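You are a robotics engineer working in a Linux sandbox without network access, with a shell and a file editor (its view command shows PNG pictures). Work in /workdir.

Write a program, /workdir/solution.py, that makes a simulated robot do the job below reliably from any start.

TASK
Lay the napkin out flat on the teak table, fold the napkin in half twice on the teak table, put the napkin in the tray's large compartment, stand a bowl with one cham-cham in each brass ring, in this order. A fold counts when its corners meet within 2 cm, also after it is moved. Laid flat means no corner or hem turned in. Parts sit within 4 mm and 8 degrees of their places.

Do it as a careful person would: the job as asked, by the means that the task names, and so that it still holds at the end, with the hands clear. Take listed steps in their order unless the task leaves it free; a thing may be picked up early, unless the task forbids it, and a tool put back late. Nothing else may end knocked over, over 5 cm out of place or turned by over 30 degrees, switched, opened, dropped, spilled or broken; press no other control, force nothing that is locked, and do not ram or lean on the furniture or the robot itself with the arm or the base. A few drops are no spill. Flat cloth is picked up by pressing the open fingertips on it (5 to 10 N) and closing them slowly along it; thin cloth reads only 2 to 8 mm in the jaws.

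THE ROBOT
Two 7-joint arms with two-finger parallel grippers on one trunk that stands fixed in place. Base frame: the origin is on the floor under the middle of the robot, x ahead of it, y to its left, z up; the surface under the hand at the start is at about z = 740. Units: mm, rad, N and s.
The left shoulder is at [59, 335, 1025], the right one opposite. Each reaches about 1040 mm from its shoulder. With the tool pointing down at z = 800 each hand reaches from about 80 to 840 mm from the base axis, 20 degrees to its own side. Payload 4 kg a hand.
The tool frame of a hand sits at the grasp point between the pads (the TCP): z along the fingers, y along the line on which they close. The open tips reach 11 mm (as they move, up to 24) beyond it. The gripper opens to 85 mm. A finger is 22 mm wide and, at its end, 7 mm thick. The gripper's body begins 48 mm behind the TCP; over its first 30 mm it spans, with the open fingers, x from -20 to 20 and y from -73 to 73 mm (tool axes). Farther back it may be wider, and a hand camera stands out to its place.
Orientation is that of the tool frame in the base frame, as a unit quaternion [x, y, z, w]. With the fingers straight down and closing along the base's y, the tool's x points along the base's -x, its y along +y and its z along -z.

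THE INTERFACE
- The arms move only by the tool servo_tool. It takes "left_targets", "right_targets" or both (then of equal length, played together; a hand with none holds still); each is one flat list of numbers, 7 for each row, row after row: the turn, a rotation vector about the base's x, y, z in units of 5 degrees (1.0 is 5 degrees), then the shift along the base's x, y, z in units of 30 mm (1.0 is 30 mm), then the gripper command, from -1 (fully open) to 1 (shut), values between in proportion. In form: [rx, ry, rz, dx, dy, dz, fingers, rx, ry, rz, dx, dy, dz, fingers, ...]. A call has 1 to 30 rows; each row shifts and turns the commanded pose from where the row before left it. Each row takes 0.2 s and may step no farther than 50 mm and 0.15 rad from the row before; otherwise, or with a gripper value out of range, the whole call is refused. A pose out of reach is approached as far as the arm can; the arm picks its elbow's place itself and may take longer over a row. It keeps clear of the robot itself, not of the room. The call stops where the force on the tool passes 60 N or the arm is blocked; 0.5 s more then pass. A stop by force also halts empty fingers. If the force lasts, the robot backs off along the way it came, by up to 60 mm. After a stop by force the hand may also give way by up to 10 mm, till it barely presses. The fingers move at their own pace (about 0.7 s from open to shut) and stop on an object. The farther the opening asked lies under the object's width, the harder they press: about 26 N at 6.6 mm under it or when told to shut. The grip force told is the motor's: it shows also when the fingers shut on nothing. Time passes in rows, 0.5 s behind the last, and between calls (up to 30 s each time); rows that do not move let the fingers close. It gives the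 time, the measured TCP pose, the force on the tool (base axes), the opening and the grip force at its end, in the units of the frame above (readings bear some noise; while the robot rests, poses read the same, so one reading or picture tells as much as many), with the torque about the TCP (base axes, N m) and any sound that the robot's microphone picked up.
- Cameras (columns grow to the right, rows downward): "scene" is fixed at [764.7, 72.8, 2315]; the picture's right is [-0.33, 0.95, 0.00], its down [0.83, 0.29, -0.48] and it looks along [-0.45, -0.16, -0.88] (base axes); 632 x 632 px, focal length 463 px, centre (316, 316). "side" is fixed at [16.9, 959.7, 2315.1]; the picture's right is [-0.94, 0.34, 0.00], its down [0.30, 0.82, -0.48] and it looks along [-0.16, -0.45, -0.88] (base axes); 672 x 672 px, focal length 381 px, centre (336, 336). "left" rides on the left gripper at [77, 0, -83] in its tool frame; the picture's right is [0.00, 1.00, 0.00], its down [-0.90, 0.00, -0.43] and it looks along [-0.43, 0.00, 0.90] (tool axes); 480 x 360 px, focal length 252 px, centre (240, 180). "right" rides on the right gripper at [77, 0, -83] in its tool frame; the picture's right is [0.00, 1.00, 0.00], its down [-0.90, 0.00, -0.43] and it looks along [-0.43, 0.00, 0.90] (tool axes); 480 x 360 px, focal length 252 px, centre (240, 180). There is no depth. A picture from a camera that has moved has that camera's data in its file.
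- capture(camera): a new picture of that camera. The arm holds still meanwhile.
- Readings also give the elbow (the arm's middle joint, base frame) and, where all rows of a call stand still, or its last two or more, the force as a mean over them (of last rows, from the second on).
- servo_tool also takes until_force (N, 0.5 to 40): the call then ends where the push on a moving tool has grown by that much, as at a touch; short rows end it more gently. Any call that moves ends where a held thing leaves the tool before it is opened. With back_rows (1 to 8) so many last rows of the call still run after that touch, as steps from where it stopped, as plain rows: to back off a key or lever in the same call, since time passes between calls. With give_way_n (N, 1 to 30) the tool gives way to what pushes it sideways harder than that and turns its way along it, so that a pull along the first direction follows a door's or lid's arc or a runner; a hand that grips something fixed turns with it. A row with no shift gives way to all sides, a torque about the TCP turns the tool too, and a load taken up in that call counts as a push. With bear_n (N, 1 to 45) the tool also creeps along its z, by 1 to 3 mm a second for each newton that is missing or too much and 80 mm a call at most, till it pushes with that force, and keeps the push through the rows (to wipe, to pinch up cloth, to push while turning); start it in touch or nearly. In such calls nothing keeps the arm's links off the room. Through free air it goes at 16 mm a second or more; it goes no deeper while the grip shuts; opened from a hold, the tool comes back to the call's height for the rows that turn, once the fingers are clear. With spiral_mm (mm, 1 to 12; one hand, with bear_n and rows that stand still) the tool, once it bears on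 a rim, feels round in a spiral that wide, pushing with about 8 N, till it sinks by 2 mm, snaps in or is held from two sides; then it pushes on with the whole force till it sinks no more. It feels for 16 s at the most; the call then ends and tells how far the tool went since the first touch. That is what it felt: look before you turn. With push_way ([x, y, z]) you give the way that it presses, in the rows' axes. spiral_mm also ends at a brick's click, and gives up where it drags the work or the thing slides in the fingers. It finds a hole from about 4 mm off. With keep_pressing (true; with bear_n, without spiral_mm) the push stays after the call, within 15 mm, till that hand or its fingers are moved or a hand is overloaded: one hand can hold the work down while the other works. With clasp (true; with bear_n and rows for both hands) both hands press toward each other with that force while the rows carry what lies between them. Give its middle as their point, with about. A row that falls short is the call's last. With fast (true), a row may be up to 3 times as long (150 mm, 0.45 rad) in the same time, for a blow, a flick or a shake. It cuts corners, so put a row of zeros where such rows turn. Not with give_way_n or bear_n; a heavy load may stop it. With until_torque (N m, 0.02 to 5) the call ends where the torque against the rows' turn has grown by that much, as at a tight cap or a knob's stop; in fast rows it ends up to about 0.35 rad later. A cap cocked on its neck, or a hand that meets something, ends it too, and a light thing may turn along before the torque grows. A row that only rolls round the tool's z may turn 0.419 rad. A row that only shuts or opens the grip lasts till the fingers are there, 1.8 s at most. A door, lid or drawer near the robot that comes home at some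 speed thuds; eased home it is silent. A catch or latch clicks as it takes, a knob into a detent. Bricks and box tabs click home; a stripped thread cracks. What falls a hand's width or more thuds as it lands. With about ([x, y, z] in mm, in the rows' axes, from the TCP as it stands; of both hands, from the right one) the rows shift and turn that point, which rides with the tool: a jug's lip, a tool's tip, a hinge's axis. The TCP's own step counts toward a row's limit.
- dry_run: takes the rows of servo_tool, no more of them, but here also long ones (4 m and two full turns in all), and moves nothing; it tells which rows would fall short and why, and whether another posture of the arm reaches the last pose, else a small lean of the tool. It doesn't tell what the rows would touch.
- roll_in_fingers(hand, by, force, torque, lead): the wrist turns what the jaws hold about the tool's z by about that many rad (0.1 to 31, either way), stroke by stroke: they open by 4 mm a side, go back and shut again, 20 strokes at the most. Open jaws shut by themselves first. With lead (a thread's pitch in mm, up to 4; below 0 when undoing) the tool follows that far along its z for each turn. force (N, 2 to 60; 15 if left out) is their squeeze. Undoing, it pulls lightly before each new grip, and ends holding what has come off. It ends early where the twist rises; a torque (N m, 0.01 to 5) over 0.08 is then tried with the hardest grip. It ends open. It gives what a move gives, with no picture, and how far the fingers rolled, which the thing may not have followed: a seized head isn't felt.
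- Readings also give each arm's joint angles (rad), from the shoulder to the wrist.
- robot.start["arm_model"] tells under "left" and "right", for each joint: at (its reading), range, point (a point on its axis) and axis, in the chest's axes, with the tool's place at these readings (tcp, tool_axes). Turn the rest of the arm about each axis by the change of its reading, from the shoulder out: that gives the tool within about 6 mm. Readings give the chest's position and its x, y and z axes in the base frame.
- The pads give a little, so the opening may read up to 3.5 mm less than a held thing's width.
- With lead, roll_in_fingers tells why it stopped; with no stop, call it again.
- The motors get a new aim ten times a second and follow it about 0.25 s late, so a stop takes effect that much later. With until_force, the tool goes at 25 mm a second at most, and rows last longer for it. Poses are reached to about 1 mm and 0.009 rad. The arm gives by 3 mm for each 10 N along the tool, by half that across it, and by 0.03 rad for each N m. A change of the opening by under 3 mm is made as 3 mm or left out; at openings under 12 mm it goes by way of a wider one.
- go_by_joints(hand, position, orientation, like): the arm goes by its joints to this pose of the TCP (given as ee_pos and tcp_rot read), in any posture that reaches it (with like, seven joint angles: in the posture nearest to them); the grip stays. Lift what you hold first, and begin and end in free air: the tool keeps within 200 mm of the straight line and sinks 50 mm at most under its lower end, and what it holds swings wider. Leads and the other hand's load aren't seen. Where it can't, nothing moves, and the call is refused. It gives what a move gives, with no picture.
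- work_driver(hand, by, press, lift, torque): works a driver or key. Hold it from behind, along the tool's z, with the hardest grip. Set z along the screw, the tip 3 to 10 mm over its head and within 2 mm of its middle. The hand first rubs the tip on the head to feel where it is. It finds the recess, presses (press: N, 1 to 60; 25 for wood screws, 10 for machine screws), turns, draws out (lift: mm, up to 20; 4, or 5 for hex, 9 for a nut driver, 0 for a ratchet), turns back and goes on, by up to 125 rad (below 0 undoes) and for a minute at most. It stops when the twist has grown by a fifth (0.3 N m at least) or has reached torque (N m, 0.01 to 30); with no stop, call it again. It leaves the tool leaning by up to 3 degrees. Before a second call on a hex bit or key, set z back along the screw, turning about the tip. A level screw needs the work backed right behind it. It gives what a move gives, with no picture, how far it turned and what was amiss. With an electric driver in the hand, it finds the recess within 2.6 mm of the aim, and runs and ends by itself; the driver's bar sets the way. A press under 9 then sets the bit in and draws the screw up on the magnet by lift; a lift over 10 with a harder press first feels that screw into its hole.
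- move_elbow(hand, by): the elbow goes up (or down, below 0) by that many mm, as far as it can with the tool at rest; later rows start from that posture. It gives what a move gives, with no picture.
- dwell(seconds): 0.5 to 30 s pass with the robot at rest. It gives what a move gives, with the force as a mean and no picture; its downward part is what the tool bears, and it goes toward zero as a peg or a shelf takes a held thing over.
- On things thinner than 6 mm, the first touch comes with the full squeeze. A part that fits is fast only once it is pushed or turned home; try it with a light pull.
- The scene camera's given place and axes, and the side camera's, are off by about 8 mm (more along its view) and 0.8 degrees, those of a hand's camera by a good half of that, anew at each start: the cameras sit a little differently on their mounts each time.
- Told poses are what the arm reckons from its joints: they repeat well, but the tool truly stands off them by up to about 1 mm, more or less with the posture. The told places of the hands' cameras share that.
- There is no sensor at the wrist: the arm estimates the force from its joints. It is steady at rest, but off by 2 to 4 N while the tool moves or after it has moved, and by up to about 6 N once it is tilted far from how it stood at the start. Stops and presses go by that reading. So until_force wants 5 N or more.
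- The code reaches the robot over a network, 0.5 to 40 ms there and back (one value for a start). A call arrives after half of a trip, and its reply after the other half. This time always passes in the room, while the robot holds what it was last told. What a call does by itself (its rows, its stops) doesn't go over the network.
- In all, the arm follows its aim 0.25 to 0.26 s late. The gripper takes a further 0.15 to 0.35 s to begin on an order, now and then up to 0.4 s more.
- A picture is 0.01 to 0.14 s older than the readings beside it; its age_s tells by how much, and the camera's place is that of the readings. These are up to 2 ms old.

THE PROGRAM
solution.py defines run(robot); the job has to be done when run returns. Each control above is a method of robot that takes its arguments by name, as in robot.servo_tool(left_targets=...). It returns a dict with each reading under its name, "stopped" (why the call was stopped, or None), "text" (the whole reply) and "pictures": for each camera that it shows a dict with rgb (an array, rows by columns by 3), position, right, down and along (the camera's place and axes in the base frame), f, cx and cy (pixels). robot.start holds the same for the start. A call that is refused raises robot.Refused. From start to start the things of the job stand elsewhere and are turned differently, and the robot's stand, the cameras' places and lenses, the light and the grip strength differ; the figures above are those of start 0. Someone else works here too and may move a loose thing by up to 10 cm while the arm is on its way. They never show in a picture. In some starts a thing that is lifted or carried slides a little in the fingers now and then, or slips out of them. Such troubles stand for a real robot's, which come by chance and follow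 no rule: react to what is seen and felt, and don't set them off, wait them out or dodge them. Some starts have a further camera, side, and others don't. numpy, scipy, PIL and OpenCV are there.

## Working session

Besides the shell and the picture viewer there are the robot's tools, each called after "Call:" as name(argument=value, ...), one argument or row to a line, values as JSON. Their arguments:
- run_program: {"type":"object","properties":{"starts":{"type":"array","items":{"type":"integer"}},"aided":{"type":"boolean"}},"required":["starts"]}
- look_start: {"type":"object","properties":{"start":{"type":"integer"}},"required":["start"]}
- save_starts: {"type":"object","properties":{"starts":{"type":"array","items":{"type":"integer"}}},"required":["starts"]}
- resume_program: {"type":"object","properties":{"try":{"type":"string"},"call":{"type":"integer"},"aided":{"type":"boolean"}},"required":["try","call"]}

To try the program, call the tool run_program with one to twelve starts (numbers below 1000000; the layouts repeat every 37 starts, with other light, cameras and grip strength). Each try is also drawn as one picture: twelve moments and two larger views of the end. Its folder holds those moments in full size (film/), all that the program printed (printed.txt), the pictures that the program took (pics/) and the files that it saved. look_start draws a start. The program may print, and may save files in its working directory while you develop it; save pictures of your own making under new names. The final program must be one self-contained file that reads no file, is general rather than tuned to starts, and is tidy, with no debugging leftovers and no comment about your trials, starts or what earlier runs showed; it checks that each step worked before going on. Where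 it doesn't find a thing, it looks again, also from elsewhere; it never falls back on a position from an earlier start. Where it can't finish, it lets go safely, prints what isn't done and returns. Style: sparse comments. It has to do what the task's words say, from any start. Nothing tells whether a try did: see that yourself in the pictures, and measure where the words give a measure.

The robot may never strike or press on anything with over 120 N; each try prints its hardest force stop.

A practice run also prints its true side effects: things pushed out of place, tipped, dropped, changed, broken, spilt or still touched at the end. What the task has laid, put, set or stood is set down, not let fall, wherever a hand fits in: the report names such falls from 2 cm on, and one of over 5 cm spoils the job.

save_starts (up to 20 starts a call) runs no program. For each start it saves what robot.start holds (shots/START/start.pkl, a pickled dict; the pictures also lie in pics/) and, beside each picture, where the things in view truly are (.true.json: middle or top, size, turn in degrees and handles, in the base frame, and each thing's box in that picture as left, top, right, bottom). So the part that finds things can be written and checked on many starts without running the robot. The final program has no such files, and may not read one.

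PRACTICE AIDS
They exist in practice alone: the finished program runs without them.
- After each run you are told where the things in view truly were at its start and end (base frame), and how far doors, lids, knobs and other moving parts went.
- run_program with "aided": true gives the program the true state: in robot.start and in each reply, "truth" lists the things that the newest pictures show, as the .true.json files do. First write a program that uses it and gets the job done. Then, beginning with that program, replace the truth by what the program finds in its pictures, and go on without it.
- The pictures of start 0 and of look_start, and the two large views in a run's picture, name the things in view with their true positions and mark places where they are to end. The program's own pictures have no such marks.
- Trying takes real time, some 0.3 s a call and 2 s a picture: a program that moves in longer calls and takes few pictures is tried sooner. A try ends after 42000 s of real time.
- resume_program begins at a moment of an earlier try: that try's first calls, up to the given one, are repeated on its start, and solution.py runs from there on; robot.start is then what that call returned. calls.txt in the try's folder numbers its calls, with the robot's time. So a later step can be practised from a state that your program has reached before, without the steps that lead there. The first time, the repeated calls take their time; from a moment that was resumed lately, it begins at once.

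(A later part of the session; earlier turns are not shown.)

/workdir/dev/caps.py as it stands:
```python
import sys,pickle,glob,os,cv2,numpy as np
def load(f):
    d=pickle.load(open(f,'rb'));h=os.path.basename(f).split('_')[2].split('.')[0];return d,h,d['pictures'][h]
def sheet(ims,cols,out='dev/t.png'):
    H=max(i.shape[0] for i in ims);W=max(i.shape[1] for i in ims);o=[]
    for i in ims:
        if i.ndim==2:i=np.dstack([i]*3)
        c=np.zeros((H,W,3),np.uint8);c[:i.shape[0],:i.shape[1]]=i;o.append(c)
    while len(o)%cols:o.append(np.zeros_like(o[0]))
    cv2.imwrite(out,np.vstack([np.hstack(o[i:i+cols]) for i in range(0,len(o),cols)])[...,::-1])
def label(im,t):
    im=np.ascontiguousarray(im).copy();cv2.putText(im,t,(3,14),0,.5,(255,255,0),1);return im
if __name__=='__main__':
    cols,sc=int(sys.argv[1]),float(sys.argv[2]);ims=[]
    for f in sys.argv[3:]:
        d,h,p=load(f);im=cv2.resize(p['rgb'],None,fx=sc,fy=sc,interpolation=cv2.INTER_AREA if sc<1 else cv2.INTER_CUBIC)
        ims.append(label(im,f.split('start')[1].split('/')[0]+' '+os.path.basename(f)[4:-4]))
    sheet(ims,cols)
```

```bash
cd /workdir && cat dev/p2.py dev/p3.py
```

```text
# ---------------------------------------------------------------- arms

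def pose(xy, z, yaw, width, lean=(0, 0)):
    """Place of the fingertips, turn about the vertical, lean of the fingers toward x and y (degrees), and opening."""
    return np.array([xy[0], xy[1], z, yaw, lean[0], lean[1], width], float)


def changed(p, shift=(0, 0), z=None, width=None):
    return pose(p[:2] + shift, p[2] if z is None else z, p[3], p[6] if width is None else width, p[4:6])


def tool_frame(p):
    turn = Rotation.from_rotvec(np.radians([p[5], -p[4], 0])) * Rotation.from_euler('z', p[3], degrees=True) * DOWN
    beyond = np.sqrt(57 ** 2 - (p[6] / 2 - 6.3) ** 2) - 32.7
    return p[:3] - beyond * turn.apply([0, 0, 1]), turn


def posture(hand, p):
    """Joint angles for a pose with the elbow up, or None where the pose is out of easy reach."""
    tcp, turn = tool_frame(p)
    fingers = turn.apply([0, 0, 1])
    wrist = tcp - WRIST * fingers - SHOULDER[hand]
    span = norm(wrist)
    if not 265 < span < 716:
        return None
    upper = np.arccos(wrist[2] / span) - np.arccos((UPPER_ARM ** 2 + span ** 2 - FOREARM ** 2) / (2 * UPPER_ARM * span))
    elbow = np.arccos((span ** 2 - UPPER_ARM ** 2 - FOREARM ** 2) / (2 * UPPER_ARM * FOREARM))
    bend = np.arccos(np.clip(np.append(np.sin(upper + elbow) * unit(wrist[:2]), np.cos(upper + elbow)) @ fingers, -1, 1))
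    if bend > np.radians(107):
        return None
    swing, roll = SIDE[hand] * np.radians([heading(wrist), p[3] - heading(wrist)])
    return np.array([-swing, upper, 0, elbow, 0, bend, np.pi - roll])


def reaches(hand, p):
    return posture(hand, p) is not None


def leaned(hand, p, along=None, most=66):
    """The pose with the least extra lean that brings it into reach."""
    along = unit(p[:2] - SHOULDER[hand][:2]) if along is None else along
    for lean in sorted(range(-most, most + 1, 2), key=abs):
        tried = pose(p, p[2], p[3], p[6], p[4:6] + lean * along)
        if reaches(hand, tried):
            return tried
    raise Trouble(f'a place is out of the {hand} hand\'s reach')


def yaws(hand, xy, yaw, period):
    """All turns of that kind that the wrist can take at this place."""
    outward = heading(np.asarray(xy[:2]) - SHOULDER[hand][:2])
    return [turn for turn in yaw % period + np.arange(-720, 720, period) if 12 < SIDE[hand] * (turn - outward) < 348]


def nearest(values, to):
    return min(values, key=lambda value: norm(value - to))


def view(hand, at, distance, yaw):
    """An open hand whose camera has this point in the clear part of its picture, as steeply as the arm allows."""
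    outward = unit(at[:2] - SHOULDER[hand][:2])
    for lean in sorted(range(-30, 67, 3), key=abs):
        p = pose((0, 0), 0, yaw, OPEN, lean * outward - 10 * way(yaw))
        tcp, turn = tool_frame(p)
        p[:3] = at - turn.apply(CAMERA_AT + distance * np.array([-0.174, 0, 0.985])) - tcp
        if reaches(hand, p):
            return p
    raise Trouble(f'the {hand} camera cannot get a place into view')


def aside(hand):
    return leaned(hand, pose((300, 620 * SIDE[hand]), 1030, 100 * SIDE[hand], OPEN))


def gap_between(first, second):
    """Room between two upright hands, each taken as discs for its wrist, camera and knuckles."""
    radii = np.array([54, 42, 25, 25])
    discs = [p[:2] + np.array([(0, 0), -77 * way(p[3]), 38 * way(p[3] + 90), 38 * way(p[3] - 90)]) for p in (first, second)]
    return (np.linalg.norm(discs[0][:, None] - discs[1], axis=-1) - radii - radii[:, None]).min()


class Arms:
    """Both arms, moved through poses. A leg maps hands to poses; it may also give a step (mm) and a least count of rows."""

    def __init__(self, robot):
        self.robot, self.reading = robot, dict(robot.start)
        self.offsets = {hand: mount_offset(robot.start['pictures'][hand]) for hand in HANDS}
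        self.pose = {hand: self.measured(hand, OPEN) for hand in HANDS}

    def measured(self, hand, width):
        turn, tcp = Rotation.from_quat(self.reading[hand + '_tcp_rot']), np.array(self.reading[hand + '_ee_pos'])
        fingers = turn.apply([0, 0, 1])
        p = pose((0, 0), 0, 0, width, np.degrees(np.arccos(np.clip(-fingers[2], -1, 1))) * unit(fingers[:2]))
        origin, unturned = tool_frame(p)
        yaw = np.degrees((turn * unturned.inv()).as_rotvec() @ -fingers)
        rough = heading(tcp - WRIST * fingers - SHOULDER[hand])
        rough += SIDE[hand] * (180 - np.degrees(self.reading[hand + '_joint angles'][6]))
        p[:4] = *(tcp - origin), yaw + 360 * round((rough - yaw) / 360)
        return p

    def width(self, hand):
        return self.reading[hand + '_grip_width']

    def force(self, hand):
        return np.array(self.reading[hand + '_ft_force'])

    def look(self, hand, past_fingers=False):
        return Shot(self.robot.capture(camera=hand)['pictures'][hand], self.offsets[hand], past_fingers)

    def move(self, *legs, rest=0):
        hands = [hand for hand in HANDS if any(hand in leg for leg in legs)]
        path = [{hand: self.pose[hand] for hand in hands}]
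        for leg in legs:
            start = path[-1]
            change = {hand: leg.get(hand, start[hand]) - start[hand] for hand in hands}
            shift = max(norm(tool_frame(start[hand] + change[hand])[0] - tool_frame(start[hand])[0]) for hand in hands)
            turn = max(abs(change[hand][3]) + norm(change[hand][4:6]) for hand in hands)
            count = int(np.ceil(max(leg.get('rows', 1), shift / leg.get('step', 44), turn / 8.4)))
            path += [{hand: start[hand] + change[hand] * (k + 1) / count for hand in hands} for k in range(count)]
        path += path[-1:] * rest
        for first in range(0, len(path) - 1, 30):
            self.play(path[first:first + 31])

    def play(self, path):
        rows = {}
        for hand in path[0]:
            frames = [tool_frame(poses[hand]) for poses in path]
            rows[hand + '_targets'] = [
                float(value) for (here, turn), (there, new_turn), poses in zip(frames, frames[1:], path[1:])
                for value in (*(new_turn * turn.inv()).as_rotvec(degrees=True) / 5, *(there - here) / 30,
                              np.clip(1 - 2 * poses[hand][6] / OPEN, -1, 1))]
        self.follow(path[-1], self.robot.servo_tool, **rows)

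    def follow(self, targets, control, **arguments):
        try:
            self.reading.update(control(**arguments))
        except self.robot.Refused as refusal:
            raise Trouble(f'a move was refused: {refusal}') from None
        short = any(norm(tool_frame(p)[0] - self.reading[hand + '_ee_pos']) > 12 for hand, p in targets.items())
        if short or self.reading['stopped'] or 'out of reach' in self.reading['text']:
            self.pose.update({hand: self.measured(hand, p[6]) for hand, p in targets.items()})
            raise Trouble(self.reading['stopped'] or 'a hand fell short')
        self.pose.update(targets)

    def route(self, start, targets):
        """Legs along straight lines, leaning where the way leaves easy reach."""
        count = 1 + int(max(norm(p[:3] - start[hand][:3]) for hand, p in targets.items()) / 130)
        return [{hand: leaned(hand, start[hand] + (p - start[hand]) * (k + 1) / count) for hand, p in targets.items()}
                for k in range(count)]

    def travel(self, targets):
        """Takes empty hands over all that is on the table. A hand with no target steps aside."""
        targets = {hand: targets.get(hand, aside(hand)) for hand in HANDS}

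        def high(poses):
            return {hand: leaned(hand, changed(p, z=max(p[2], CLEAR))) for hand, p in poses.items()}

        if min(p[2] for p in self.pose.values()) < CLEAR - 1:
            self.move(high(self.pose))
        above = high(targets)
        try:
            self.move(*self.route(self.pose, above), rest=1)
            astray = [hand for hand in HANDS if abs(self.reading[hand + '_joint angles'][2]) > 1.5]
        except Trouble:
            astray = sorted(HANDS, key=lambda hand: SIDE[hand] * (self.pose[hand][1] - above[hand][1]))
        for hand in astray:
            tcp, turn = tool_frame(above[hand])
            self.follow({hand: above[hand]}, self.robot.go_by_joints, hand=hand, position=tcp.tolist(),
                        orientation=turn.as_quat().tolist(), like=posture(hand, above[hand]).tolist())
        if astray or min(p[2] for p in targets.values()) < CLEAR:
            self.move(targets, rest=2)


# ---------------------------------------------------------------- the table

class Scene:
    """What was last seen on the teak table."""

    def __init__(self, arms):
        self.arms = arms
        self.table = self.tray = self.plate = self.napkin = None
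        self.bowls, self.shots, self.serving = [], [], False

    def look_pair(self, centre, spread, distance):
        self.arms.travel({hand: view(hand, np.array([centre[0], centre[1] + spread * side, TABLE]), distance, 90 * side)
                          for hand, side in SIDE.items()})
        return [self.arms.look(hand) for hand in HANDS]

    def look_at(self, hand, at, distance, yaw=None):
        """A plan of the level of this point, from a camera above it."""
        if yaw is None:
            yaw = nearest(yaws(hand, at, self.arms.pose[hand][3], 10), self.arms.pose[hand][3])
        self.arms.travel({hand: view(hand, at, distance, yaw)})
        return Plan([self.arms.look(hand)], at[2], at, 0.5 * distance, distance / 300)

    def look_wide(self, centre):
        self.shots += self.look_pair((np.clip(centre[0] - 60, 450, 640), np.clip(centre[1], -280, 330)), 300, 500)

    def find_top(self):
        """Looks down from above the table's middle, as far as that is known, until the middle stays where it is."""
        first = [Shot(self.arms.robot.start['pictures'][hand], self.arms.offsets[hand]) for hand in HANDS]
        aim = None
        for blind in ((600, 0), (600, -250), (600, 300), (450, 0)):
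            self.table = find_table(Plan(self.shots + first, TABLE, (600, 0), (500, 900), 4))
            centre = blind if self.table is None else self.table.mean(0)
            if aim is not None and norm(np.subtract(centre, aim)) < 90:
                return
            aim = centre
            self.look_wide(aim)
        if self.table is None:
            raise Trouble('the teak table cannot be found')

    def survey(self):
        self.shots = []
        for shift in ((0, 0), (-120, 50), (120, -50)):
            if self.table is None:
                self.find_top()
            else:
                self.look_wide(self.table.mean(0) + shift)
            near = self.table.mean(0) - (70, 0) + shift if self.napkin is None or any(shift) else self.napkin
            self.shots += self.look_pair(near, 95, 340)
            missing = self.take_stock()
            if not missing:
                return
        raise Trouble(f'{missing} cannot be found')

    def take_stock(self):
        """Finds the things in the survey's shots; tells what is missing."""
        area = self.table.mean(0), (self.table[1] - self.table[0]) / 2 + 30, 1.5
        plan = Plan(self.shots, TRAY_RIM, *area)
        tray, plates = find_tray(plan, inside(self.table, plan.xy, 20)), find_dishes(plan, PLATE_RADIUS, inside(self.table, plan.xy, 30))
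        if tray is None or not plates:
            return 'the tray' if plates else 'the plate'
        self.tray, self.plate = tray, plates[0]
        plan = Plan(self.shots, TABLE + BOWL_HEIGHT, *area)
        bowls = find_dishes(plan, BOWL_RADIUS, inside(self.table, plan.xy, 15) & ~plan.within(self.plate, 90))
        bowls = [bowl for bowl in bowls if self.serving or not inside(tray, bowl)]
        if len(bowls) < 2:
            return 'a bowl'
        self.bowls = bowls[:2]
        plan = Plan(self.shots, CLOTH, *area)
        try:
            self.napkin = Cloth(plan, self.off_dishes(plan)).centre
        except Trouble:
            return 'the napkin'

    def dishes(self):
        return [(self.plate, PLATE_RADIUS)] + [(bowl, BOWL_RADIUS) for bowl in self.bowls]

    def off_dishes(self, plan):
        return np.all([inside(self.table, plan.xy, -20)] + [~plan.within(c, radius + 6) for c, radius in self.dishes()], 0)

    def disturbed(self, shots, cloth):
        """Whether a dish or the tray shows where there was none."""
        for z, radius, known in ((PLATE_RIM, PLATE_RADIUS, [self.plate]), (TABLE + BOWL_HEIGHT, BOWL_RADIUS, self.bowls)):
            plan = Plan(shots, z, self.napkin, 300, 1.5)
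            allowed = inside(self.table, plan.xy, 20) & ~inside(self.tray, plan.xy) & (cloth.plan.at(cloth.mask, plan.xy) < 0.5)
            found = find_dishes(plan, radius, allowed & (radius == PLATE_RADIUS or ~plan.within(self.plate, 90)))
            if any(norm(nearest(known, centre) - centre) > 25 for centre in found):
                return True
        return (plan.teal & inside(self.table, plan.xy) & ~inside(self.tray, plan.xy, -25)).sum() * plan.scale ** 2 > 1500

    def look_at_napkin(self, shots=None):
        for distance in (340, 340, 440, 520, 340):
            if distance > 500:
                self.survey()
            shots = shots or self.look_pair(self.napkin, 0.28 * distance, distance)
            with contextlib.suppress(Trouble):
                plan = Plan(shots, CLOTH, self.napkin, 260, 1.0)
                cloth = Cloth(plan, self.off_dishes(plan))
                self.napkin = cloth.centre
                if cloth.whole:
                    if self.disturbed(shots, cloth):
                        self.survey()
                    return cloth
            shots = None
        raise Trouble('the napkin cannot be seen whole')

    def floor(self, xy):
        if inside(self.tray, xy):
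            return TRAY_FLOOR
        return PLATE_FLOOR if norm(xy - self.plate) < PLATE_RADIUS - 10 else TABLE

    def free(self, xy, margin):
        """Whether a place is this far from the table's edges, the dishes and the tray's walls."""
        low, high = self.tray
        compartment = np.array([(high[0] - TRAY_SIZE[1], low[1]), high])
        return (inside(self.table, xy, margin) and all(norm(xy - centre) > radius + margin for centre, radius in self.dishes())
                and (not inside(self.tray, xy, -margin) or inside(compartment, xy, margin + 6)))

    def free_spot(self, bowl, hands, near, leftmost=-np.inf):
        """The free place nearest to a point where these hands can stand and take this bowl."""
        spots = np.mgrid[tuple(slice(low + 65, high - 65, 10) for low, high in self.table.T)].reshape(2, -1).T
        good = ~inside(self.tray, spots, -70) & (spots[:, 1] > leftmost)
        others = [dish for dish in self.dishes() if norm(dish[0] - bowl) > 30]
        for centre, radius in others + ([] if inside(self.tray, self.napkin) else [(self.napkin, 130)]):
            good &= np.linalg.norm(spots - centre, axis=1) > radius + BOWL_RADIUS + 25
        for hand in hands:
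            good &= abs(np.linalg.norm(spots - SHOULDER[hand][:2], axis=1) - 485) < 205
        if not good.any():
            raise Trouble('there is no free place for a bowl')
        return nearest(spots[good], near)


def inside(box, xy, margin=0):
    return ((xy > box[0] + margin) & (xy < box[1] - margin)).all(-1)


def nearer_hand(xy):
    return 'left' if xy[1] > 0 else 'right'


# ---------------------------------------------------------------- bowls and sweets

class Server:
    """Moves the dishes and the cham-chams."""

    def __init__(self, scene):
        self.scene, self.arms = scene, scene.arms
        self.rings, self.taken_from = [], {}

    def find_bowl(self, hand, index, yaw=None):
        """Looks into a bowl and notes its place; tells how many cham-chams it holds."""
        bowls = self.scene.bowls
        for distance in (210, 380, 210):
            rim = self.scene.floor(bowls[index]) + BOWL_HEIGHT
            plan = self.scene.look_at(hand, np.append(bowls[index], rim), distance, yaw)
            found = find_dishes(plan, BOWL_RADIUS, ~plan.within(bowls[1 - index], 50) & ~plan.within(self.scene.plate, 70))
            if found:
                moved, bowls[index] = norm(found[0] - bowls[index]), found[0]
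                if moved < 25 and distance < 300:
                    plan = Plan(plan.shots, rim - 14, found[0], 60, 0.8)
                    return len(find_sweets(plan, plan.within(found[0], 19)))
        raise Trouble('a bowl is not where it was')

    def find_loose_sweet(self):
        """The hand for a cham-cham that is in no bowl, its centre and its heading."""
        scene = self.scene

        def loose(plan):
            allowed = [inside(scene.table, plan.xy)] + [~plan.within(bowl, BOWL_RADIUS + 8) for bowl in scene.bowls]
            return find_sweets(plan, np.all(allowed, 0))

        def places():
            yield scene.plate
            scene.survey()
            plan = Plan(scene.shots, TABLE + 12, scene.table.mean(0), (scene.table[1] - scene.table[0]) / 2, 1.5)
            yield from (centre for centre, _ in loose(plan))
            yield from (scene.plate, *scene.bowls, (scene.plate + np.mean(scene.bowls, 0)) / 2)

        for place in places():
            hand = nearer_hand(place + (0, 100))
            for distance in (270, 190, 190):
                found = loose(scene.look_at(hand, np.append(place, scene.floor(place) + SWEET_HEIGHT / 2), distance))
                if not found:
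                    break
                centre, along = min(found, key=lambda sweet: norm(sweet[0] - place))
                if distance < 200 and norm(centre - place) < 15:
                    return hand, centre, along
                place = centre
        raise Trouble('no loose cham-cham can be found')

    def take(self, hand, grip, squeezed, thickness):
        """Comes down round a thing, grips it and lifts it just clear of the dishes."""
        arms = self.arms
        above = leaned(hand, changed(grip, z=TABLE + 65))
        arms.move({hand: above}, {hand: changed(grip, z=grip[2] + 22), 'step': 22}, {hand: grip, 'step': 11})
        self.taken_from[hand] = grip
        arms.move({hand: changed(grip, width=squeezed), 'rows': 3}, rest=2)
        if abs(arms.width(hand) - thickness) > 4:
            raise Trouble('the grip missed')
        lift = TABLE + CARRY - self.scene.floor(grip[:2])
        arms.move({hand: changed(grip, z=grip[2] + lift, width=squeezed), 'step': 14})

    def carry(self, hand, to):
        arms = self.arms
        thickness = arms.width(hand)
        arms.move(*(dict(leg, step=32) for leg in arms.route(arms.pose, {hand: to})), rest=2)
        if arms.width(hand) < thickness - 2:
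            raise Trouble('a thing has slipped out')

    def set_down(self, hand, at):
        held = self.arms.pose[hand][6]
        self.arms.move({hand: changed(at, z=at[2] + 7, width=held), 'step': 14},
                       {hand: changed(at, width=held), 'step': 4}, rest=2)
        self.taken_from.pop(hand, None)
        self.arms.move({hand: at, 'rows': 3}, {}, {hand: changed(at, z=at[2] + 30), 'step': 15})

    def put_back(self):
        """Returns whatever a hand still holds to where it came from."""
        for hand, grip in list(self.taken_from.items()):
            del self.taken_from[hand]
            held = self.arms.pose[hand]
            if self.arms.width(hand) > held[6] + 1.5:
                height = grip[2] + TABLE + CARRY - self.scene.floor(grip[:2])
                self.arms.move({hand: changed(held, z=height), 'step': 14})
                self.carry(hand, changed(grip, z=height, width=held[6]))
                self.set_down(hand, grip)

    def fill(self, index):
        """Sees to it that a bowl holds a cham-cham."""
        scene, arms = self.scene, self.arms
        if self.find_bowl(nearer_hand(scene.bowls[index]), index):
            return
        hand, centre, along = self.find_loose_sweet()
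        bowl = scene.bowls[index]
        yaw = nearest(yaws(hand, centre, along, 180), arms.pose[hand][3])
        grip = leaned(hand, pose(centre, scene.floor(centre) + 5, yaw, 40), most=16)
        arms.travel({hand: changed(grip, z=CLEAR)})
        self.take(hand, grip, SWEET_WIDTH - 3, SWEET_WIDTH)
        yaw = nearest(yaws(hand, bowl, yaw, 10), yaw)
        self.carry(hand, leaned(hand, changed(arms.pose[hand], bowl + 45 * way(yaw) - centre) + (0, 0, 0, yaw - grip[3], 0, 0, 0)))
        plan = Plan([arms.look(hand)], scene.floor(bowl) + BOWL_HEIGHT, bowl, 90, 0.8)
        found = find_dishes(plan, BOWL_RADIUS, plan.within(bowl, 40))
        if not found:
            raise Trouble('a bowl is not where it was')
        scene.bowls[index] = found[0]
        down = leaned(hand, pose(found[0], scene.floor(bowl) + 9.5, yaw, 34), most=16)
        self.carry(hand, changed(down, z=arms.pose[hand][2], width=arms.pose[hand][6]))
        self.set_down(hand, down)
        if not self.find_bowl(hand, index):
            raise Trouble('the cham-cham is not in the bowl')

    def bowl_grips(self, hand, index, goal):
        """Poses for taking a bowl and for standing it at the goal, leaning alike so that it stays level."""
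        scene = self.scene
        others = [dish for k, dish in enumerate(scene.dishes()) if k != index + 1]

        def options(place, lean):
            for yaw in yaws(hand, place, 0, 15):
                grip = pose(place, scene.floor(place) + 15, yaw, OPEN, lean * way(yaw))
                fingers = [place + side * 46 * way(yaw + 90) for side in (1, -1)]
                free = all(norm(finger - centre) > radius + 13 for finger in fingers for centre, radius in others)
                across = not inside(scene.tray, place) or abs(way(yaw)[0]) > 0.6
                if free and across and reaches(hand, grip) and reaches(hand, changed(grip, z=grip[2] + CARRY)):
                    yield grip

        for lean in sorted(range(-15, 16, 3), key=abs):
            pairs = list(itertools.product(options(scene.bowls[index], lean), options(goal, lean)))
            if pairs:
                return min(pairs, key=lambda pair: abs(pair[0][3] - pair[1][3]) + 0.3 * abs(pair[1][3] - 160 * SIDE[hand]))

    def move_bowl(self, hand, index, goal, ring=None):
        scene, arms = self.scene, self.arms
        grips = self.bowl_grips(hand, index, goal)
        if grips:
            sweets = self.find_bowl(hand, index, grips[0][3])
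            grips = self.bowl_grips(hand, index, goal)
        if not grips:
            raise Trouble('a bowl cannot be gripped')
        grip, down = grips
        arms.travel({hand: changed(grip, z=CLEAR)})
        self.take(hand, grip, 68, 2 * BOWL_RADIUS)
        held = changed(down, z=arms.pose[hand][2], width=68)
        if ring is not None:
            self.carry(hand, leaned(hand, changed(held, 50 * way(held[3]))))
            found = find_rings(Plan([arms.look(hand)], RING_TOP, goal, 85, 0.5))
            if not found or norm(nearest(found, goal) - goal) > 30:
                raise Trouble('a ring is not where it was')
            goal = self.rings[ring] = nearest(found, goal)
        self.carry(hand, changed(held, goal - held[:2]))
        plan = Plan([arms.look(hand, past_fingers=True)], TABLE + CARRY + BOWL_HEIGHT, goal, 60, 0.5)
        seen = plan.peaks(plan.ovals(BOWL_RADIUS, BOWL_RADIUS)[0] * plan.within(goal, 16), 0.3, 50)
        slide = ((seen[0] - goal) @ way(held[3])) * way(held[3]) if seen else 0
        self.set_down(hand, changed(down, goal - slide - down[:2]))
        scene.bowls[index] = goal
        if self.find_bowl(hand, index, down[3]) < sweets:
            raise Trouble('a cham-cham has left its bowl')

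    def find_places(self):
        """Notes the rings; one that a bowl hides is taken to be where it was, unless the tray has moved."""
        scene = self.scene
        middle = np.array([scene.tray[0, 0] + 55, scene.tray[:, 1].mean(), RING_TOP])
        hand = nearer_hand(middle)
        for yaw in (90, 270, 180):
            self.arms.travel({hand: view(hand, middle, 300, yaw * SIDE[hand])})
            rings = find_rings(Plan([self.arms.look(hand)], RING_TOP, middle, (110, 130), 0.6))
            for bowl in scene.bowls:
                if inside(scene.tray, bowl) and all(norm(bowl - ring) > 50 for ring in rings):
                    rings.append(nearest([ring for ring in self.rings if norm(ring - bowl) < 25] or [bowl], bowl))
            if len(rings) == 2:
                self.rings = sorted(rings, key=lambda ring: ring[1])
                return
        raise Trouble('the rings cannot be found')

    def stand(self, index, ring):
        """Takes a bowl to a ring, by way of the table where no hand reaches both, until it sits in its middle."""
        scene = self.scene
        for _ in range(4):
            bowl, goal = scene.bowls[index], self.rings[ring]
            hands = [hand for hand in (nearer_hand(goal), OTHER[nearer_hand(goal)]) if self.bowl_grips(hand, index, goal)]
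            if not hands:
                self.move_bowl(nearer_hand(bowl), index, scene.free_spot(bowl, HANDS, (bowl + goal) / 2))
                continue
            self.move_bowl(hands[0], index, goal, ring)
            if norm(scene.bowls[index] - self.rings[ring]) < 3.2:
                return
        raise Trouble('a bowl does not sit in its ring')

    def serve(self):
        scene = self.scene
        scene.survey()
        for index in (0, 1):
            self.fill(index)
        self.find_places()
        scene.serving = True
        order = min(((0, 1), (1, 0)), key=lambda order: sum(
            np.sqrt(norm(scene.bowls[index] - ring)) for index, ring in zip(order, self.rings)))
        for ring, index in enumerate(order):
            if norm(scene.bowls[index] - self.rings[ring]) > 3.2:
                self.stand(index, ring)
        for ring, index in enumerate(order):
            sweets = self.find_bowl(nearer_hand(self.rings[ring]), index)
            if sweets != 1 or norm(scene.bowls[index] - self.rings[ring]) > 6:
                raise Trouble('a ring is not served')

    def push_plate(self, by):
        """Slides the plate to the left with shut fingers."""
        hand = 'left'
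        plan = self.scene.look_at(hand, np.append(self.scene.plate, PLATE_RIM), 300, 180)
        found = find_dishes(plan, PLATE_RADIUS)
        if not found or norm(found[0] - self.scene.plate) > 15:
            raise Trouble('the plate is not where it was')
        start = leaned(hand, pose(found[0] - (0, PLATE_RADIUS + 17), TABLE + 7, 180, 0))
        end = leaned(hand, changed(start, (0, by + 9)))
        self.arms.travel({hand: changed(start, z=CLEAR)})
        self.arms.move({hand: changed(start, z=TABLE + 35)}, {hand: start, 'step': 14}, {hand: end, 'step': 5}, {},
                       {hand: changed(end, (0, -8)), 'step': 8})
        self.scene.plate = found[0] + (0, by)
```

```bash
cd /workdir && cat dev/tail.py dev/x7.py dev/mk.sh dev/res.sh; cat dev/cl.py
```

```text
# ======== practice only
import os, pickle, time, traceback, functools
np.set_printoptions(precision=1, suppress=True, linewidth=200)
LOG = open('log.txt', 'w', buffering=1)
RUN, START = int(os.path.basename(os.getcwd()).split('_')[0]), int(os.getcwd().split('start')[-1].split('_')[0])
D = dict(n=0, depth=0, calls=0, truth={}, step='', t=0, scene=None)
def log(*a): print(' ' * D['depth'] + ' '.join(str(x) for x in a), file=LOG)
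def meet(q):
    q = np.array(q); return [round(norm(q[i] - q[j])) for i, j in ((0, 1), (1, 2), (2, 3), (3, 0), (0, 2), (1, 3))]
class Proxy:
    def __init__(s, r): s.r = r; s.start = r.start; s.Refused = r.Refused
    def __getattr__(s, name):
        def call(**kw):
            D['calls'] += 1; rep = getattr(s.r, name)(**kw); D['t'] = rep.get('time', D['t'])
            if name == 'capture':
                h = kw['camera']; f = f"cap_{D['n']:03d}_{h}_{D['step']}.pkl"; D['n'] += 1
                pickle.dump(dict(D['arms'].reading, **rep, offsets=D['arms'].offsets), open(f, 'wb'))
                for t in rep.get('truth', []): D['truth'][t['name']] = [u for u in rep['truth'] if u['name'] == t['name']]
                log(f"#{D['calls']}", f)
            else:
                hs = [h for h in HANDS if h + '_targets' in kw or kw.get('hand') == h]
                odd = [l[:200] for l in rep['text'].split('\n') if 'out of reach' in l or 'sound' in l or 'heard' in l]
                log(f"#{D['calls']}", name[:5], rep['time'], *(f"{h[0]} {np.array(rep[h + '_ee_pos'])} F{np.array(rep[h + '_ft_force'])} w{rep[h + '_grip_width']}/{rep[h + '_grip_force']}" for h in hs), rep['stopped'] or '', odd or '')
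            return rep
        return call
def traced(cls, *names):
    for name in names:
        def wrap(f, name=name):
            @functools.wraps(f)
            def g(s, *a, **k):
                if name in ('spread', 'toss', 'fold_first', 'fold_second', 'stow', 'serve') and D['scene']:
                    save = dict(offsets=D['arms'].offsets, pose=D['arms'].pose, **{x: getattr(D['scene'], x) for x in ('table', 'tray', 'plate', 'bowls', 'napkin')})
                    pickle.dump(save, open(f"state_{D['calls']}_{name}.pkl", 'wb'))
                log('>', name, *[x for x in a if isinstance(x, (str, int, float, dict, np.ndarray)) and 'Corner' not in str(x)]); D['depth'] += 1; old = D['step']; D['step'] = name
                try: r = f(s, *a, **k)
                except Trouble as e: log('TROUBLE', e); D['last'] = name + '!'; raise
                finally: D['depth'] -= 1; D['step'] = old
                T = D['truth']
                if name == 'look_at_napkin':
                    log('= cloth', r.centre, 'area %.3f' % (r.area / NAPKIN ** 2), r.whole, 'flat', r.lies_flat(), 'rect', np.sort(cv2.minAreaRect(r.outline.astype('f'))[1]), 'quad', r.quadrangle().round().astype(int).tolist(), [(k.place.round().astype(int).tolist(), round(float(k.square), 2), round(float(k.pattern), 2)) for k in r.corners])
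                    if 'napkin' in T: t = T['napkin'][0]; log('= TRUE', np.array(t['own_corners']).astype(int).tolist(), t['lies_open'], t['top_z'], 'meet', meet(t['own_corners']))
                    D['looks'] = D.get('looks', 0) + 1
                    pickle.dump(dict(rgb=r.plan.rgb.astype('u1'), origin=r.plan.origin, outline=r.outline, corners=[(k.place, k.square, k.pattern) for k in r.corners], truth=T.get('napkin'), after=D.get('last', '') + D.get('tag', '')), open(f"cloth_{D['looks']:02d}.pkl", 'wb'))
                elif name == 'survey':
                    log('= table', s.table.ravel(), 'tray', s.tray.ravel(), 'plate', s.plate, 'bowls', *s.bowls, 'napkin', s.napkin)
                    log('= TRUE', {n: [t['centre'][:2] for t in T.get(n, [])] for n in ('teal tray', 'sweets plate', 'steel katori bowl')})
                elif name == 'find_bowl': log('= bowl', s.scene.bowls[a[1]], r, 'rings', *s.rings, 'TRUE', [t['centre'] for t in T.get('steel katori bowl', [])])
                elif r is not None and name != 'lay_flat': log('=', r)
                if name in ('spread', 'pull_apart', 'toss', 'fold_first', 'fold_second', 'stow'): D['last'] = name + (str(a[1]) if name == 'spread' else '')
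                return r
            return g
        setattr(cls, name, wrap(getattr(cls, name)))
traced(Scene, 'survey', 'look_at_napkin')
traced(Server, 'find_bowl', 'find_loose_sweet', 'fill', 'move_bowl', 'find_places', 'stand', 'serve', 'push_plate', 'put_back')
traced(Folder, 'pinch', 'pull_apart', 'spread', 'toss', 'let_go', 'fold_first', 'fold_second', 'stow')
_arms, _scene = Arms.__init__, Scene.__init__
def _a(s, robot): D['arms'] = s; _arms(s, robot)
def _s(s, arms): D['scene'] = s; _scene(s, arms)
Arms.__init__, Scene.__init__ = _a, _s
_run = run
def run(robot):
    t = time.time()
    try: globals().get('trial', _run)(Proxy(robot))
    except Exception as e: log(traceback.format_exc()); print('EXC', repr(e))
    log('real', round(time.time() - t))
def trial(robot):
    global TRIES
    TRIES = 1
    _a = Folder.attempt
    def attempt(s, step, cloth):
        D['acts'] = D.get('acts', 0) + 1
        if D['acts'] > 7 and step.__name__ == 'open_up': raise Trouble('enough')
        return _a(s, step, cloth)
    Folder.attempt = attempt
    _run(robot)
#!/bin/bash
cd /workdir; cat dev/p1.py dev/p2.py dev/p3.py dev/p4.py dev/tail.py "$@" > solution.py; python3 -m py_compile solution.py && wc -l solution.py
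#!/bin/bash
cd /workdir; for r in "$@"; do echo "== $r"; grep -h "RESULT\|= TRUE \[\|Trace\|Error\|TROUBLE\|Trouble" $r/log.txt | cut -c1-200; done
import sys,glob,pickle,cv2,numpy as np
sys.path.insert(0,'/workdir/dev')
from caps import sheet,label
cols,size=int(sys.argv[1]),int(sys.argv[2]);ims=[]
for r in sys.argv[3:]:
    fs=sorted(glob.glob(r+'/cloth_*.pkl')) if not r.endswith('.pkl') else [r]
    row=[]
    for f in fs[:cols] if not r.endswith('.pkl') else fs:
        d=pickle.load(open(f,'rb'));im=d['rgb'].astype('f');im=np.ascontiguousarray((255*np.clip(im/np.percentile(im,99),0,1)**.8).astype('u1'))
        px=lambda p:tuple(int(round(v)) for v in (np.array(p[:2])-d['origin'])[::-1])
        for p,s,t in d['corners']:
            cv2.circle(im,px(p),4,(0,255,0) if s>.85 and t>.5 else (255,255,0),-1)
            cv2.putText(im,f'{s*100:.0f}/{t*100:.0f}',px(p+[-8,-25]),0,.55,(0,0,0),3);cv2.putText(im,f'{s*100:.0f}/{t*100:.0f}',px(p+[-8,-25]),0,.55,(255,255,255),1)
        if d['truth']:
            for q in d['truth'][0]['own_corners']: cv2.circle(im,px(q),8,(255,0,255),2)
        im=im[40:-40,40:-40]
        row.append(label(cv2.resize(im,(size,size),interpolation=cv2.INTER_AREA),f.split('start')[1].split('/')[0]+' '+f[-6:-4]+' '+d['after']+(' %.2f'%d['truth'][0]['lies_open'] if d['truth'] else '')))
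    ims+=row+([np.zeros((size,size,3),'u1')]*(cols-len(row)) if not r.endswith('.pkl') else [])
sheet(ims,cols)
```

```bash
cd /workdir && grep -n -B12 -A8 "106\|force" runs/047_start501/log.txt | grep -v cap_ | cut -c1-260 | head -80
```

```text
37-  #24 servo 42.0 l [414.1   3.3 788.6] F[ 0.1 -0.9 -1.1] w46.0/0.0 r [ 332.4 -224.8  787.6] F[ 0.2 -1.4  1.2] w46.0/0.0  
38-  #25 servo 43.5 l [414.7   2.8 762.9] F[ 1.2 -2.8  5. ] w46.5/0.9 r [ 333.  -225.5  762.7] F[-2.1 -0.9 10.7] w46.5/0.6  
39-  #26 servo 46.0 l [400.9 -15.1 765.5] F[1.  0.5 5.6] w2.0/27.7 r [ 335.9 -202.3  765.2] F[-0.5 -4.8  9.8] w2.0/18.1  
40-  #27 servo 46.9 l [399.2 -15.6 770.5] F[ 0.9 -0.9 -1.4] w2.0/28.0 r [ 335.4 -202.1  770.4] F[ 0.4 -1.6  0.4] w2.0/18.1  
41-  #28 servo 47.8 l [399.6 -15.7 787.7] F[-0.4 -1.6 -0.2] w2.0/27.4 r [ 335.5 -201.7  787.6] F[-2.3 -0.8  0.6] w2.0/18.3  
42- #29 servo 50.6 l [ 453.2  -30.2 1096. ] F[-0.6 -2.1 -1.8] w2.0/27.8 r [ 454.7 -215.7 1095.1] F[-0.2  0.  -1.4] w2.0/18.1  
43- #30 servo 51.3 l [ 453.5  -26.1 1095.1] F[-0.5 -1.9  0.3] w2.0/27.7 r [ 455.1 -219.7 1094.4] F[-0.9  1.1  1.1] w2.0/18.1  
44- #31 servo 52.0 l [ 453.6  -22.6 1095.2] F[ 0.3 -3.1 -0.6] w2.0/27.7 r [ 455.3 -223.4 1094.6] F[-0.9  0.7  0.8] w2.0/18.4  
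45- #32 servo 52.8 l [ 453.4  -18.8 1095.2] F[-0.2 -3.4 -1.2] w2.0/27.7 r [ 455.1 -227.2 1094.4] F[ 0.   1.5 -0.6] w2.0/18.4  
46- #33 servo 53.5 l [ 453.8  -14.8 1095.4] F[ 0.3 -2.2 -0.5] w2.0/28.2 r [ 454.6 -231.3 1094.2] F[-1.9 -0.1  0.3] w2.0/18.5  
47- #34 servo 54.2 l [ 453.4  -10.9 1095.2] F[-0.6 -2.4 -0.9] w2.0/27.4 r [ 455.  -235.1 1094.4] F[ 0.2  1.6 -1.2] w2.0/18.5  
48- #35 servo 54.9 l [ 452.6   -8.9 1095.1] F[ 0.1 -8.4 -0.4] w2.0/28.2 r [ 455.3 -236.7 1094.4] F[-0.7  5.   0.8] w2.0/18.1  
49: #36 servo 59.8 l [ 719.2   -6.6 1033.6] F[-1.  -4.5 -0.8] w2.0/27.8 r [ 724.9 -235.2 1048.6] F[-2.6 -0.2 -0.8] w2.0/18.1 stopped in row 22 (right hand): the force on the tool passed its limit at 106 N (the readings are from after the stop); the commanded p
50: TROUBLE stopped in row 22 (right hand): the force on the tool passed its limit at 106 N (the readings are from after the stop); the commanded pose is now the measured one
51-> put_back
52-> let_go
53- #37 servo 63.9 l [345.9  -6.7 782.2] F[-0.1 -2.7 -1.8] w2.0/27.6 r [ 352.4 -235.2  780.9] F[1.1 0.  1.4] w2.0/18.3  
54-#38 servo 65.6 l [345.6  -6.8 785.6] F[ 0.  -3.1 -2.7] w34.0/0.1  
55-#39 servo 67.3 r [ 353.1 -235.3  783.5] F[-0.2 -1.   0.5] w34.0/0.0  
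56-> look_at_napkin
57- #40 servo 68.3 l [346.1  -7.3 863.8] F[ 0.9 -1.6 -0.8] w34.0/0.0 r [ 353.1 -235.5  863.2] F[-1.7 -2.   1.5] w34.0/0.1  
58- #41 servo 71.8 l [454.9  34.2 986.6] F[-0.3 -4.1 -1.3] w85.2/0.0 r [ 455.3 -279.7  985.2] F[-2.2 -2.   1. ] w84.8/0.0  
--
70-  #49 servo 83.4 l [340.4 -26.6 788.5] F[-0.3 -0.9  0.8] w2.0/24.7 r [ 346.9 -192.1  787.1] F[-1.  -1.5  1.6] w2.5/7.0  
71- #50 servo 86.2 l [ 454.5  -45.5 1096.8] F[ 0.6 -2.   0.2] w2.0/25.5 r [ 456.  -199.9 1095.5] F[-1.  -1.3  1. ] w2.5/7.8  
72- #51 servo 87.0 l [ 454.2  -42.2 1096.8] F[-0.4 -0.7  1. ] w2.0/25.2 r [ 456.4 -203.7 1095.1] F[-0.9 -0.6  1.2] w2.5/7.1  
73- #52 servo 87.7 l [ 454.2  -38.3 1096.7] F[ 0.  -1.3  1.6] w2.0/25.4 r [ 456.  -207.4 1095.1] F[ 0.9 -0.2 -0.1] w2.5/7.7  
74- #53 servo 88.4 l [ 454.5  -33.5 1097.6] F[ 0.1 -1.5 -0.7] w2.0/25.6 r [ 455.8 -211.5 1095.1] F[-0.6 -0.3  0. ] w2.5/7.5  
75- #54 servo 89.1 l [ 454.3  -30.1 1097.3] F[ 0.8 -1.7 -1. ] w2.0/25.1 r [ 456.  -215.6 1095.2] F[0.9 1.8 1.3] w2.5/7.4  
76- #55 servo 89.8 l [ 454.4  -26.4 1096.7] F[-0.2 -3.7 -0.8] w2.0/25.3 r [ 455.7 -219.4 1095.3] F[-0.7  0.4  0.7] w2.5/7.2  
77- #56 servo 90.5 l [ 454.1  -25.2 1096.4] F[-1.9 -8.1 -1. ] w2.0/25.7 r [ 456.  -220.9 1095.4] F[-0.1  7.3  1.8] w2.5/8.3  
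78- #57 servo 97.0 l [359.2 -64.8 953.3] F[-1.9 -2.1  0.7] w2.0/25.2 r [551.2 -75.9 951.6] F[-0.9 -1.4  2.1] w2.5/7.4  
79- #58 servo 103.5 l [ 332.7 -244.8  765.7] F[ 0.5 -2.6 -0.7] w42.5/0.2 r [ 576.8 -255.7  764.5] F[-1.  -0.4  2.3] w42.0/0.1  
80- #59 servo 105.4 l [ 333.1 -258.6  827.6] F[ 0.2 -1.7 -1.4] w42.5/0.1 r [ 576.8 -269.2  826.2] F[ 0.2 -0.2  1.1] w42.0/0.1  
81-> look_at_napkin
82: #60 servo 106.1 l [ 332.9 -257.9  864. ] F[ 0.7 -2.5 -0.1] w42.5/0.0 r [ 577.4 -269.4  862.3] F[-0.1 -0.8 -0.2] w42.0/0.1  
83- #61 servo 111.6 l [455.5  34.9 987.1] F[ 1.2 -2.3 -0.3] w85.2/0.1 r [ 454.6 -279.3  985.2] F[ 0.3 -0.2  0.7] w84.0/0.0  
86-= cloth [ 474.8 -112.1] area 0.990 True flat False rect [314.8 321. ] quad [[325, -276], [622, -274], [640, 42], [325, 43]] [([326, -275], 0.89, 0.78), ([572, -277], 0.83, 0.68), ([638, 40], 0.97, 0.82), ([347, 39], 0.32, 0.26), ([323, 19], 0.55, 0.34)]
87-= TRUE [[634, 38, 741], [339, 20, 741], [326, -278, 741], [566, -225, 741]] 0.95 761.0 meet [296, 298, 246, 272, 441, 334]
88-> spread {'left': array([347.7,  -4.6, 741.4, 202.7,   0. ,   0. ,  46. ]), 'right': array([ 340.4, -244.7,  741.4, -181.6,    0. ,    0. ,   46. ])} -90
89- > pinch {'left': array([347.7,  -4.6, 741.4, 202.7,   0. ,   0. ,  46. ]), 'right': array([ 340.4, -244.7,  741.4, -181.6,    0. ,    0. ,   46. ])} {'left': array([ 0.4, -0.9]), 'right': array([0., 1.])}
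90-  #64 servo 116.4 l [348.1  -4.4 863.5] F[-0.2 -3.  -0.6] w45.2/0.1 r [ 340.1 -245.   862. ] F[ 0.4 -0.9  2.7] w45.5/0.0  
--
130- #98 servo 187.7 l [456.8  34.  987. ] F[-0.6 -1.5  0.8] w85.2/0.1 r [ 455.8 -279.7  985.5] F[ 0.  -1.1  0.9] w84.8/0.0  
133-= cloth [ 458.5 -127.1] area 0.998 True flat False rect [318.2 319.2] quad [[298, -283], [613, -278], [612, 43], [303, 15]] [([612, -277], 0.98, 0.73), ([606, 18], 0.39, 0.24), ([581, 39], 0.44, 0.18), ([297, 5], 0.93, 0.63), ([300, -268], 0.59, 0.51)]
134-= TRUE [[615, -277, 741], [585, 19, 741], [303, -23, 741], [312, -270, 746]] 0.96 760.0 meet [298, 285, 247, 303, 402, 398]
135-> spread {'left': array([312.8, -25.1, 741.4, 183.9,   0. ,   0. ,  46. ]), 'right': array([ 321.7, -242. ,  741.4, -195.3,    0. ,    0. ,   46. ])} 90
136- > pinch {'left': array([312.8, -25.1, 741.4, 183.9,   0. ,   0. ,  46. ]), 'right': array([ 321.7, -242. ,  741.4, -195.3,    0. ,    0. ,   46. ])} {'left': array([ 0.1, -1. ]), 'right': array([0.3, 1. ])}
137-  #101 servo 192.1 l [314.4 -25.1 863.8] F[-0.6 -1.7  1.6] w45.5/0.0 r [ 322.6 -243.   862.7] F[-0.6 -0.1  1.4] w45.5/0.0  
138-  #102 servo 193.4 l [313.3 -25.  790.6] F[-0.8 -1.7  1.1] w45.5/0.1 r [ 322.9 -242.1  789.3] F[ 1.  -0.7  0.3] w45.5/0.1  
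139-  #103 servo 194.9 l [314.1 -25.6 763.3] F[-1.6 -2.   1.5] w46.0/0.5 r [ 322.7 -242.3  762.9] F[-1.   0.1  6.8] w46.0/0.7  
140-  #104 servo 197.4 l [315.5 -48.6 766.1] F[ 0.6 -0.8  5.9] w2.0/13.7 r [ 328.9 -220.5  765.3] F[-1.9 -3.4  7. ] w2.0/27.2  
141-  #105 servo 198.3 l [315.3 -48.3 771.2] F[ 1.  -0.9  0.7] w2.0/13.8 r [ 328.6 -219.8  771.5] F[-1.3 -1.7 -1.6] w2.0/27.4  
142:  #106 servo 199.2 l [315.7 -48.6 788.4] F[-0.4 -0.8  0.4] w2.0/13.6 r [ 329.1 -220.3  788.8] F[-0.1 -0.5 -0.3] w2.0/27.3  
143- #107 servo 201.9 l [ 456.3  -42.7 1097.3] F[-1.8 -2.4 -0.8] w2.0/13.8 r [ 455.8 -203.2 1096.5] F[ 1.1 -1.   0.3] w2.0/27.2  
144- #108 servo 202.6 l [ 456.   -38.8 1097.7] F[-1.7 -2.5 -0.9] w2.0/13.6 r [ 456.3 -206.7 1096.1] F[-1.2 -1.4  1.3] w2.0/26.7  
145- #109 servo 203.3 l [ 456.2  -35.  1097.3] F[ 0.2 -2.3 -1.4] w2.0/13.1 r [ 456.6 -211.2 1096.2] F[-1.4 -0.5  0.3] w2.0/27.1  
146- #110 servo 204.0 l [ 455.6  -33.3 1098.2] F[-2.5 -6.  -2.7] w2.0/14.2 r [ 456.2 -212.6 1096.3] F[-0.4  4.  -0.7] w2.0/27.8  
147- #111 servo 210.6 l [368.  -64.5 954.2] F[ 2.1 -1.9  1. ] w2.0/13.4 r [545.2 -76.6 952.6] F[-4.8  1.2  1. ] w2.0/26.9  
148- #112 servo 217.1 l [ 341.6 -244.8  766.9] F[ 0.7 -0.4 -0.4] w41.5/0.0 r [ 571.1 -255.8  765.6] F[-1.7 -1.3  1.3] w42.5/0.1  
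149- #113 servo 218.8 l [ 340.  -258.2  828.8] F[-0.5 -2.  -1.8] w41.5/0.0 r [ 571.4 -269.3  827.2] F[-2.5 -2.1  0.2] w42.5/0.1  
150-> look_at_napkin
```

```bash
cd /workdir && python3 dev/cl.py 8 240 runs/047_start498 runs/047_start499 runs/047_start500 runs/047_start501 runs/047_start505 runs/047_start507
```

```text
(no output)
```

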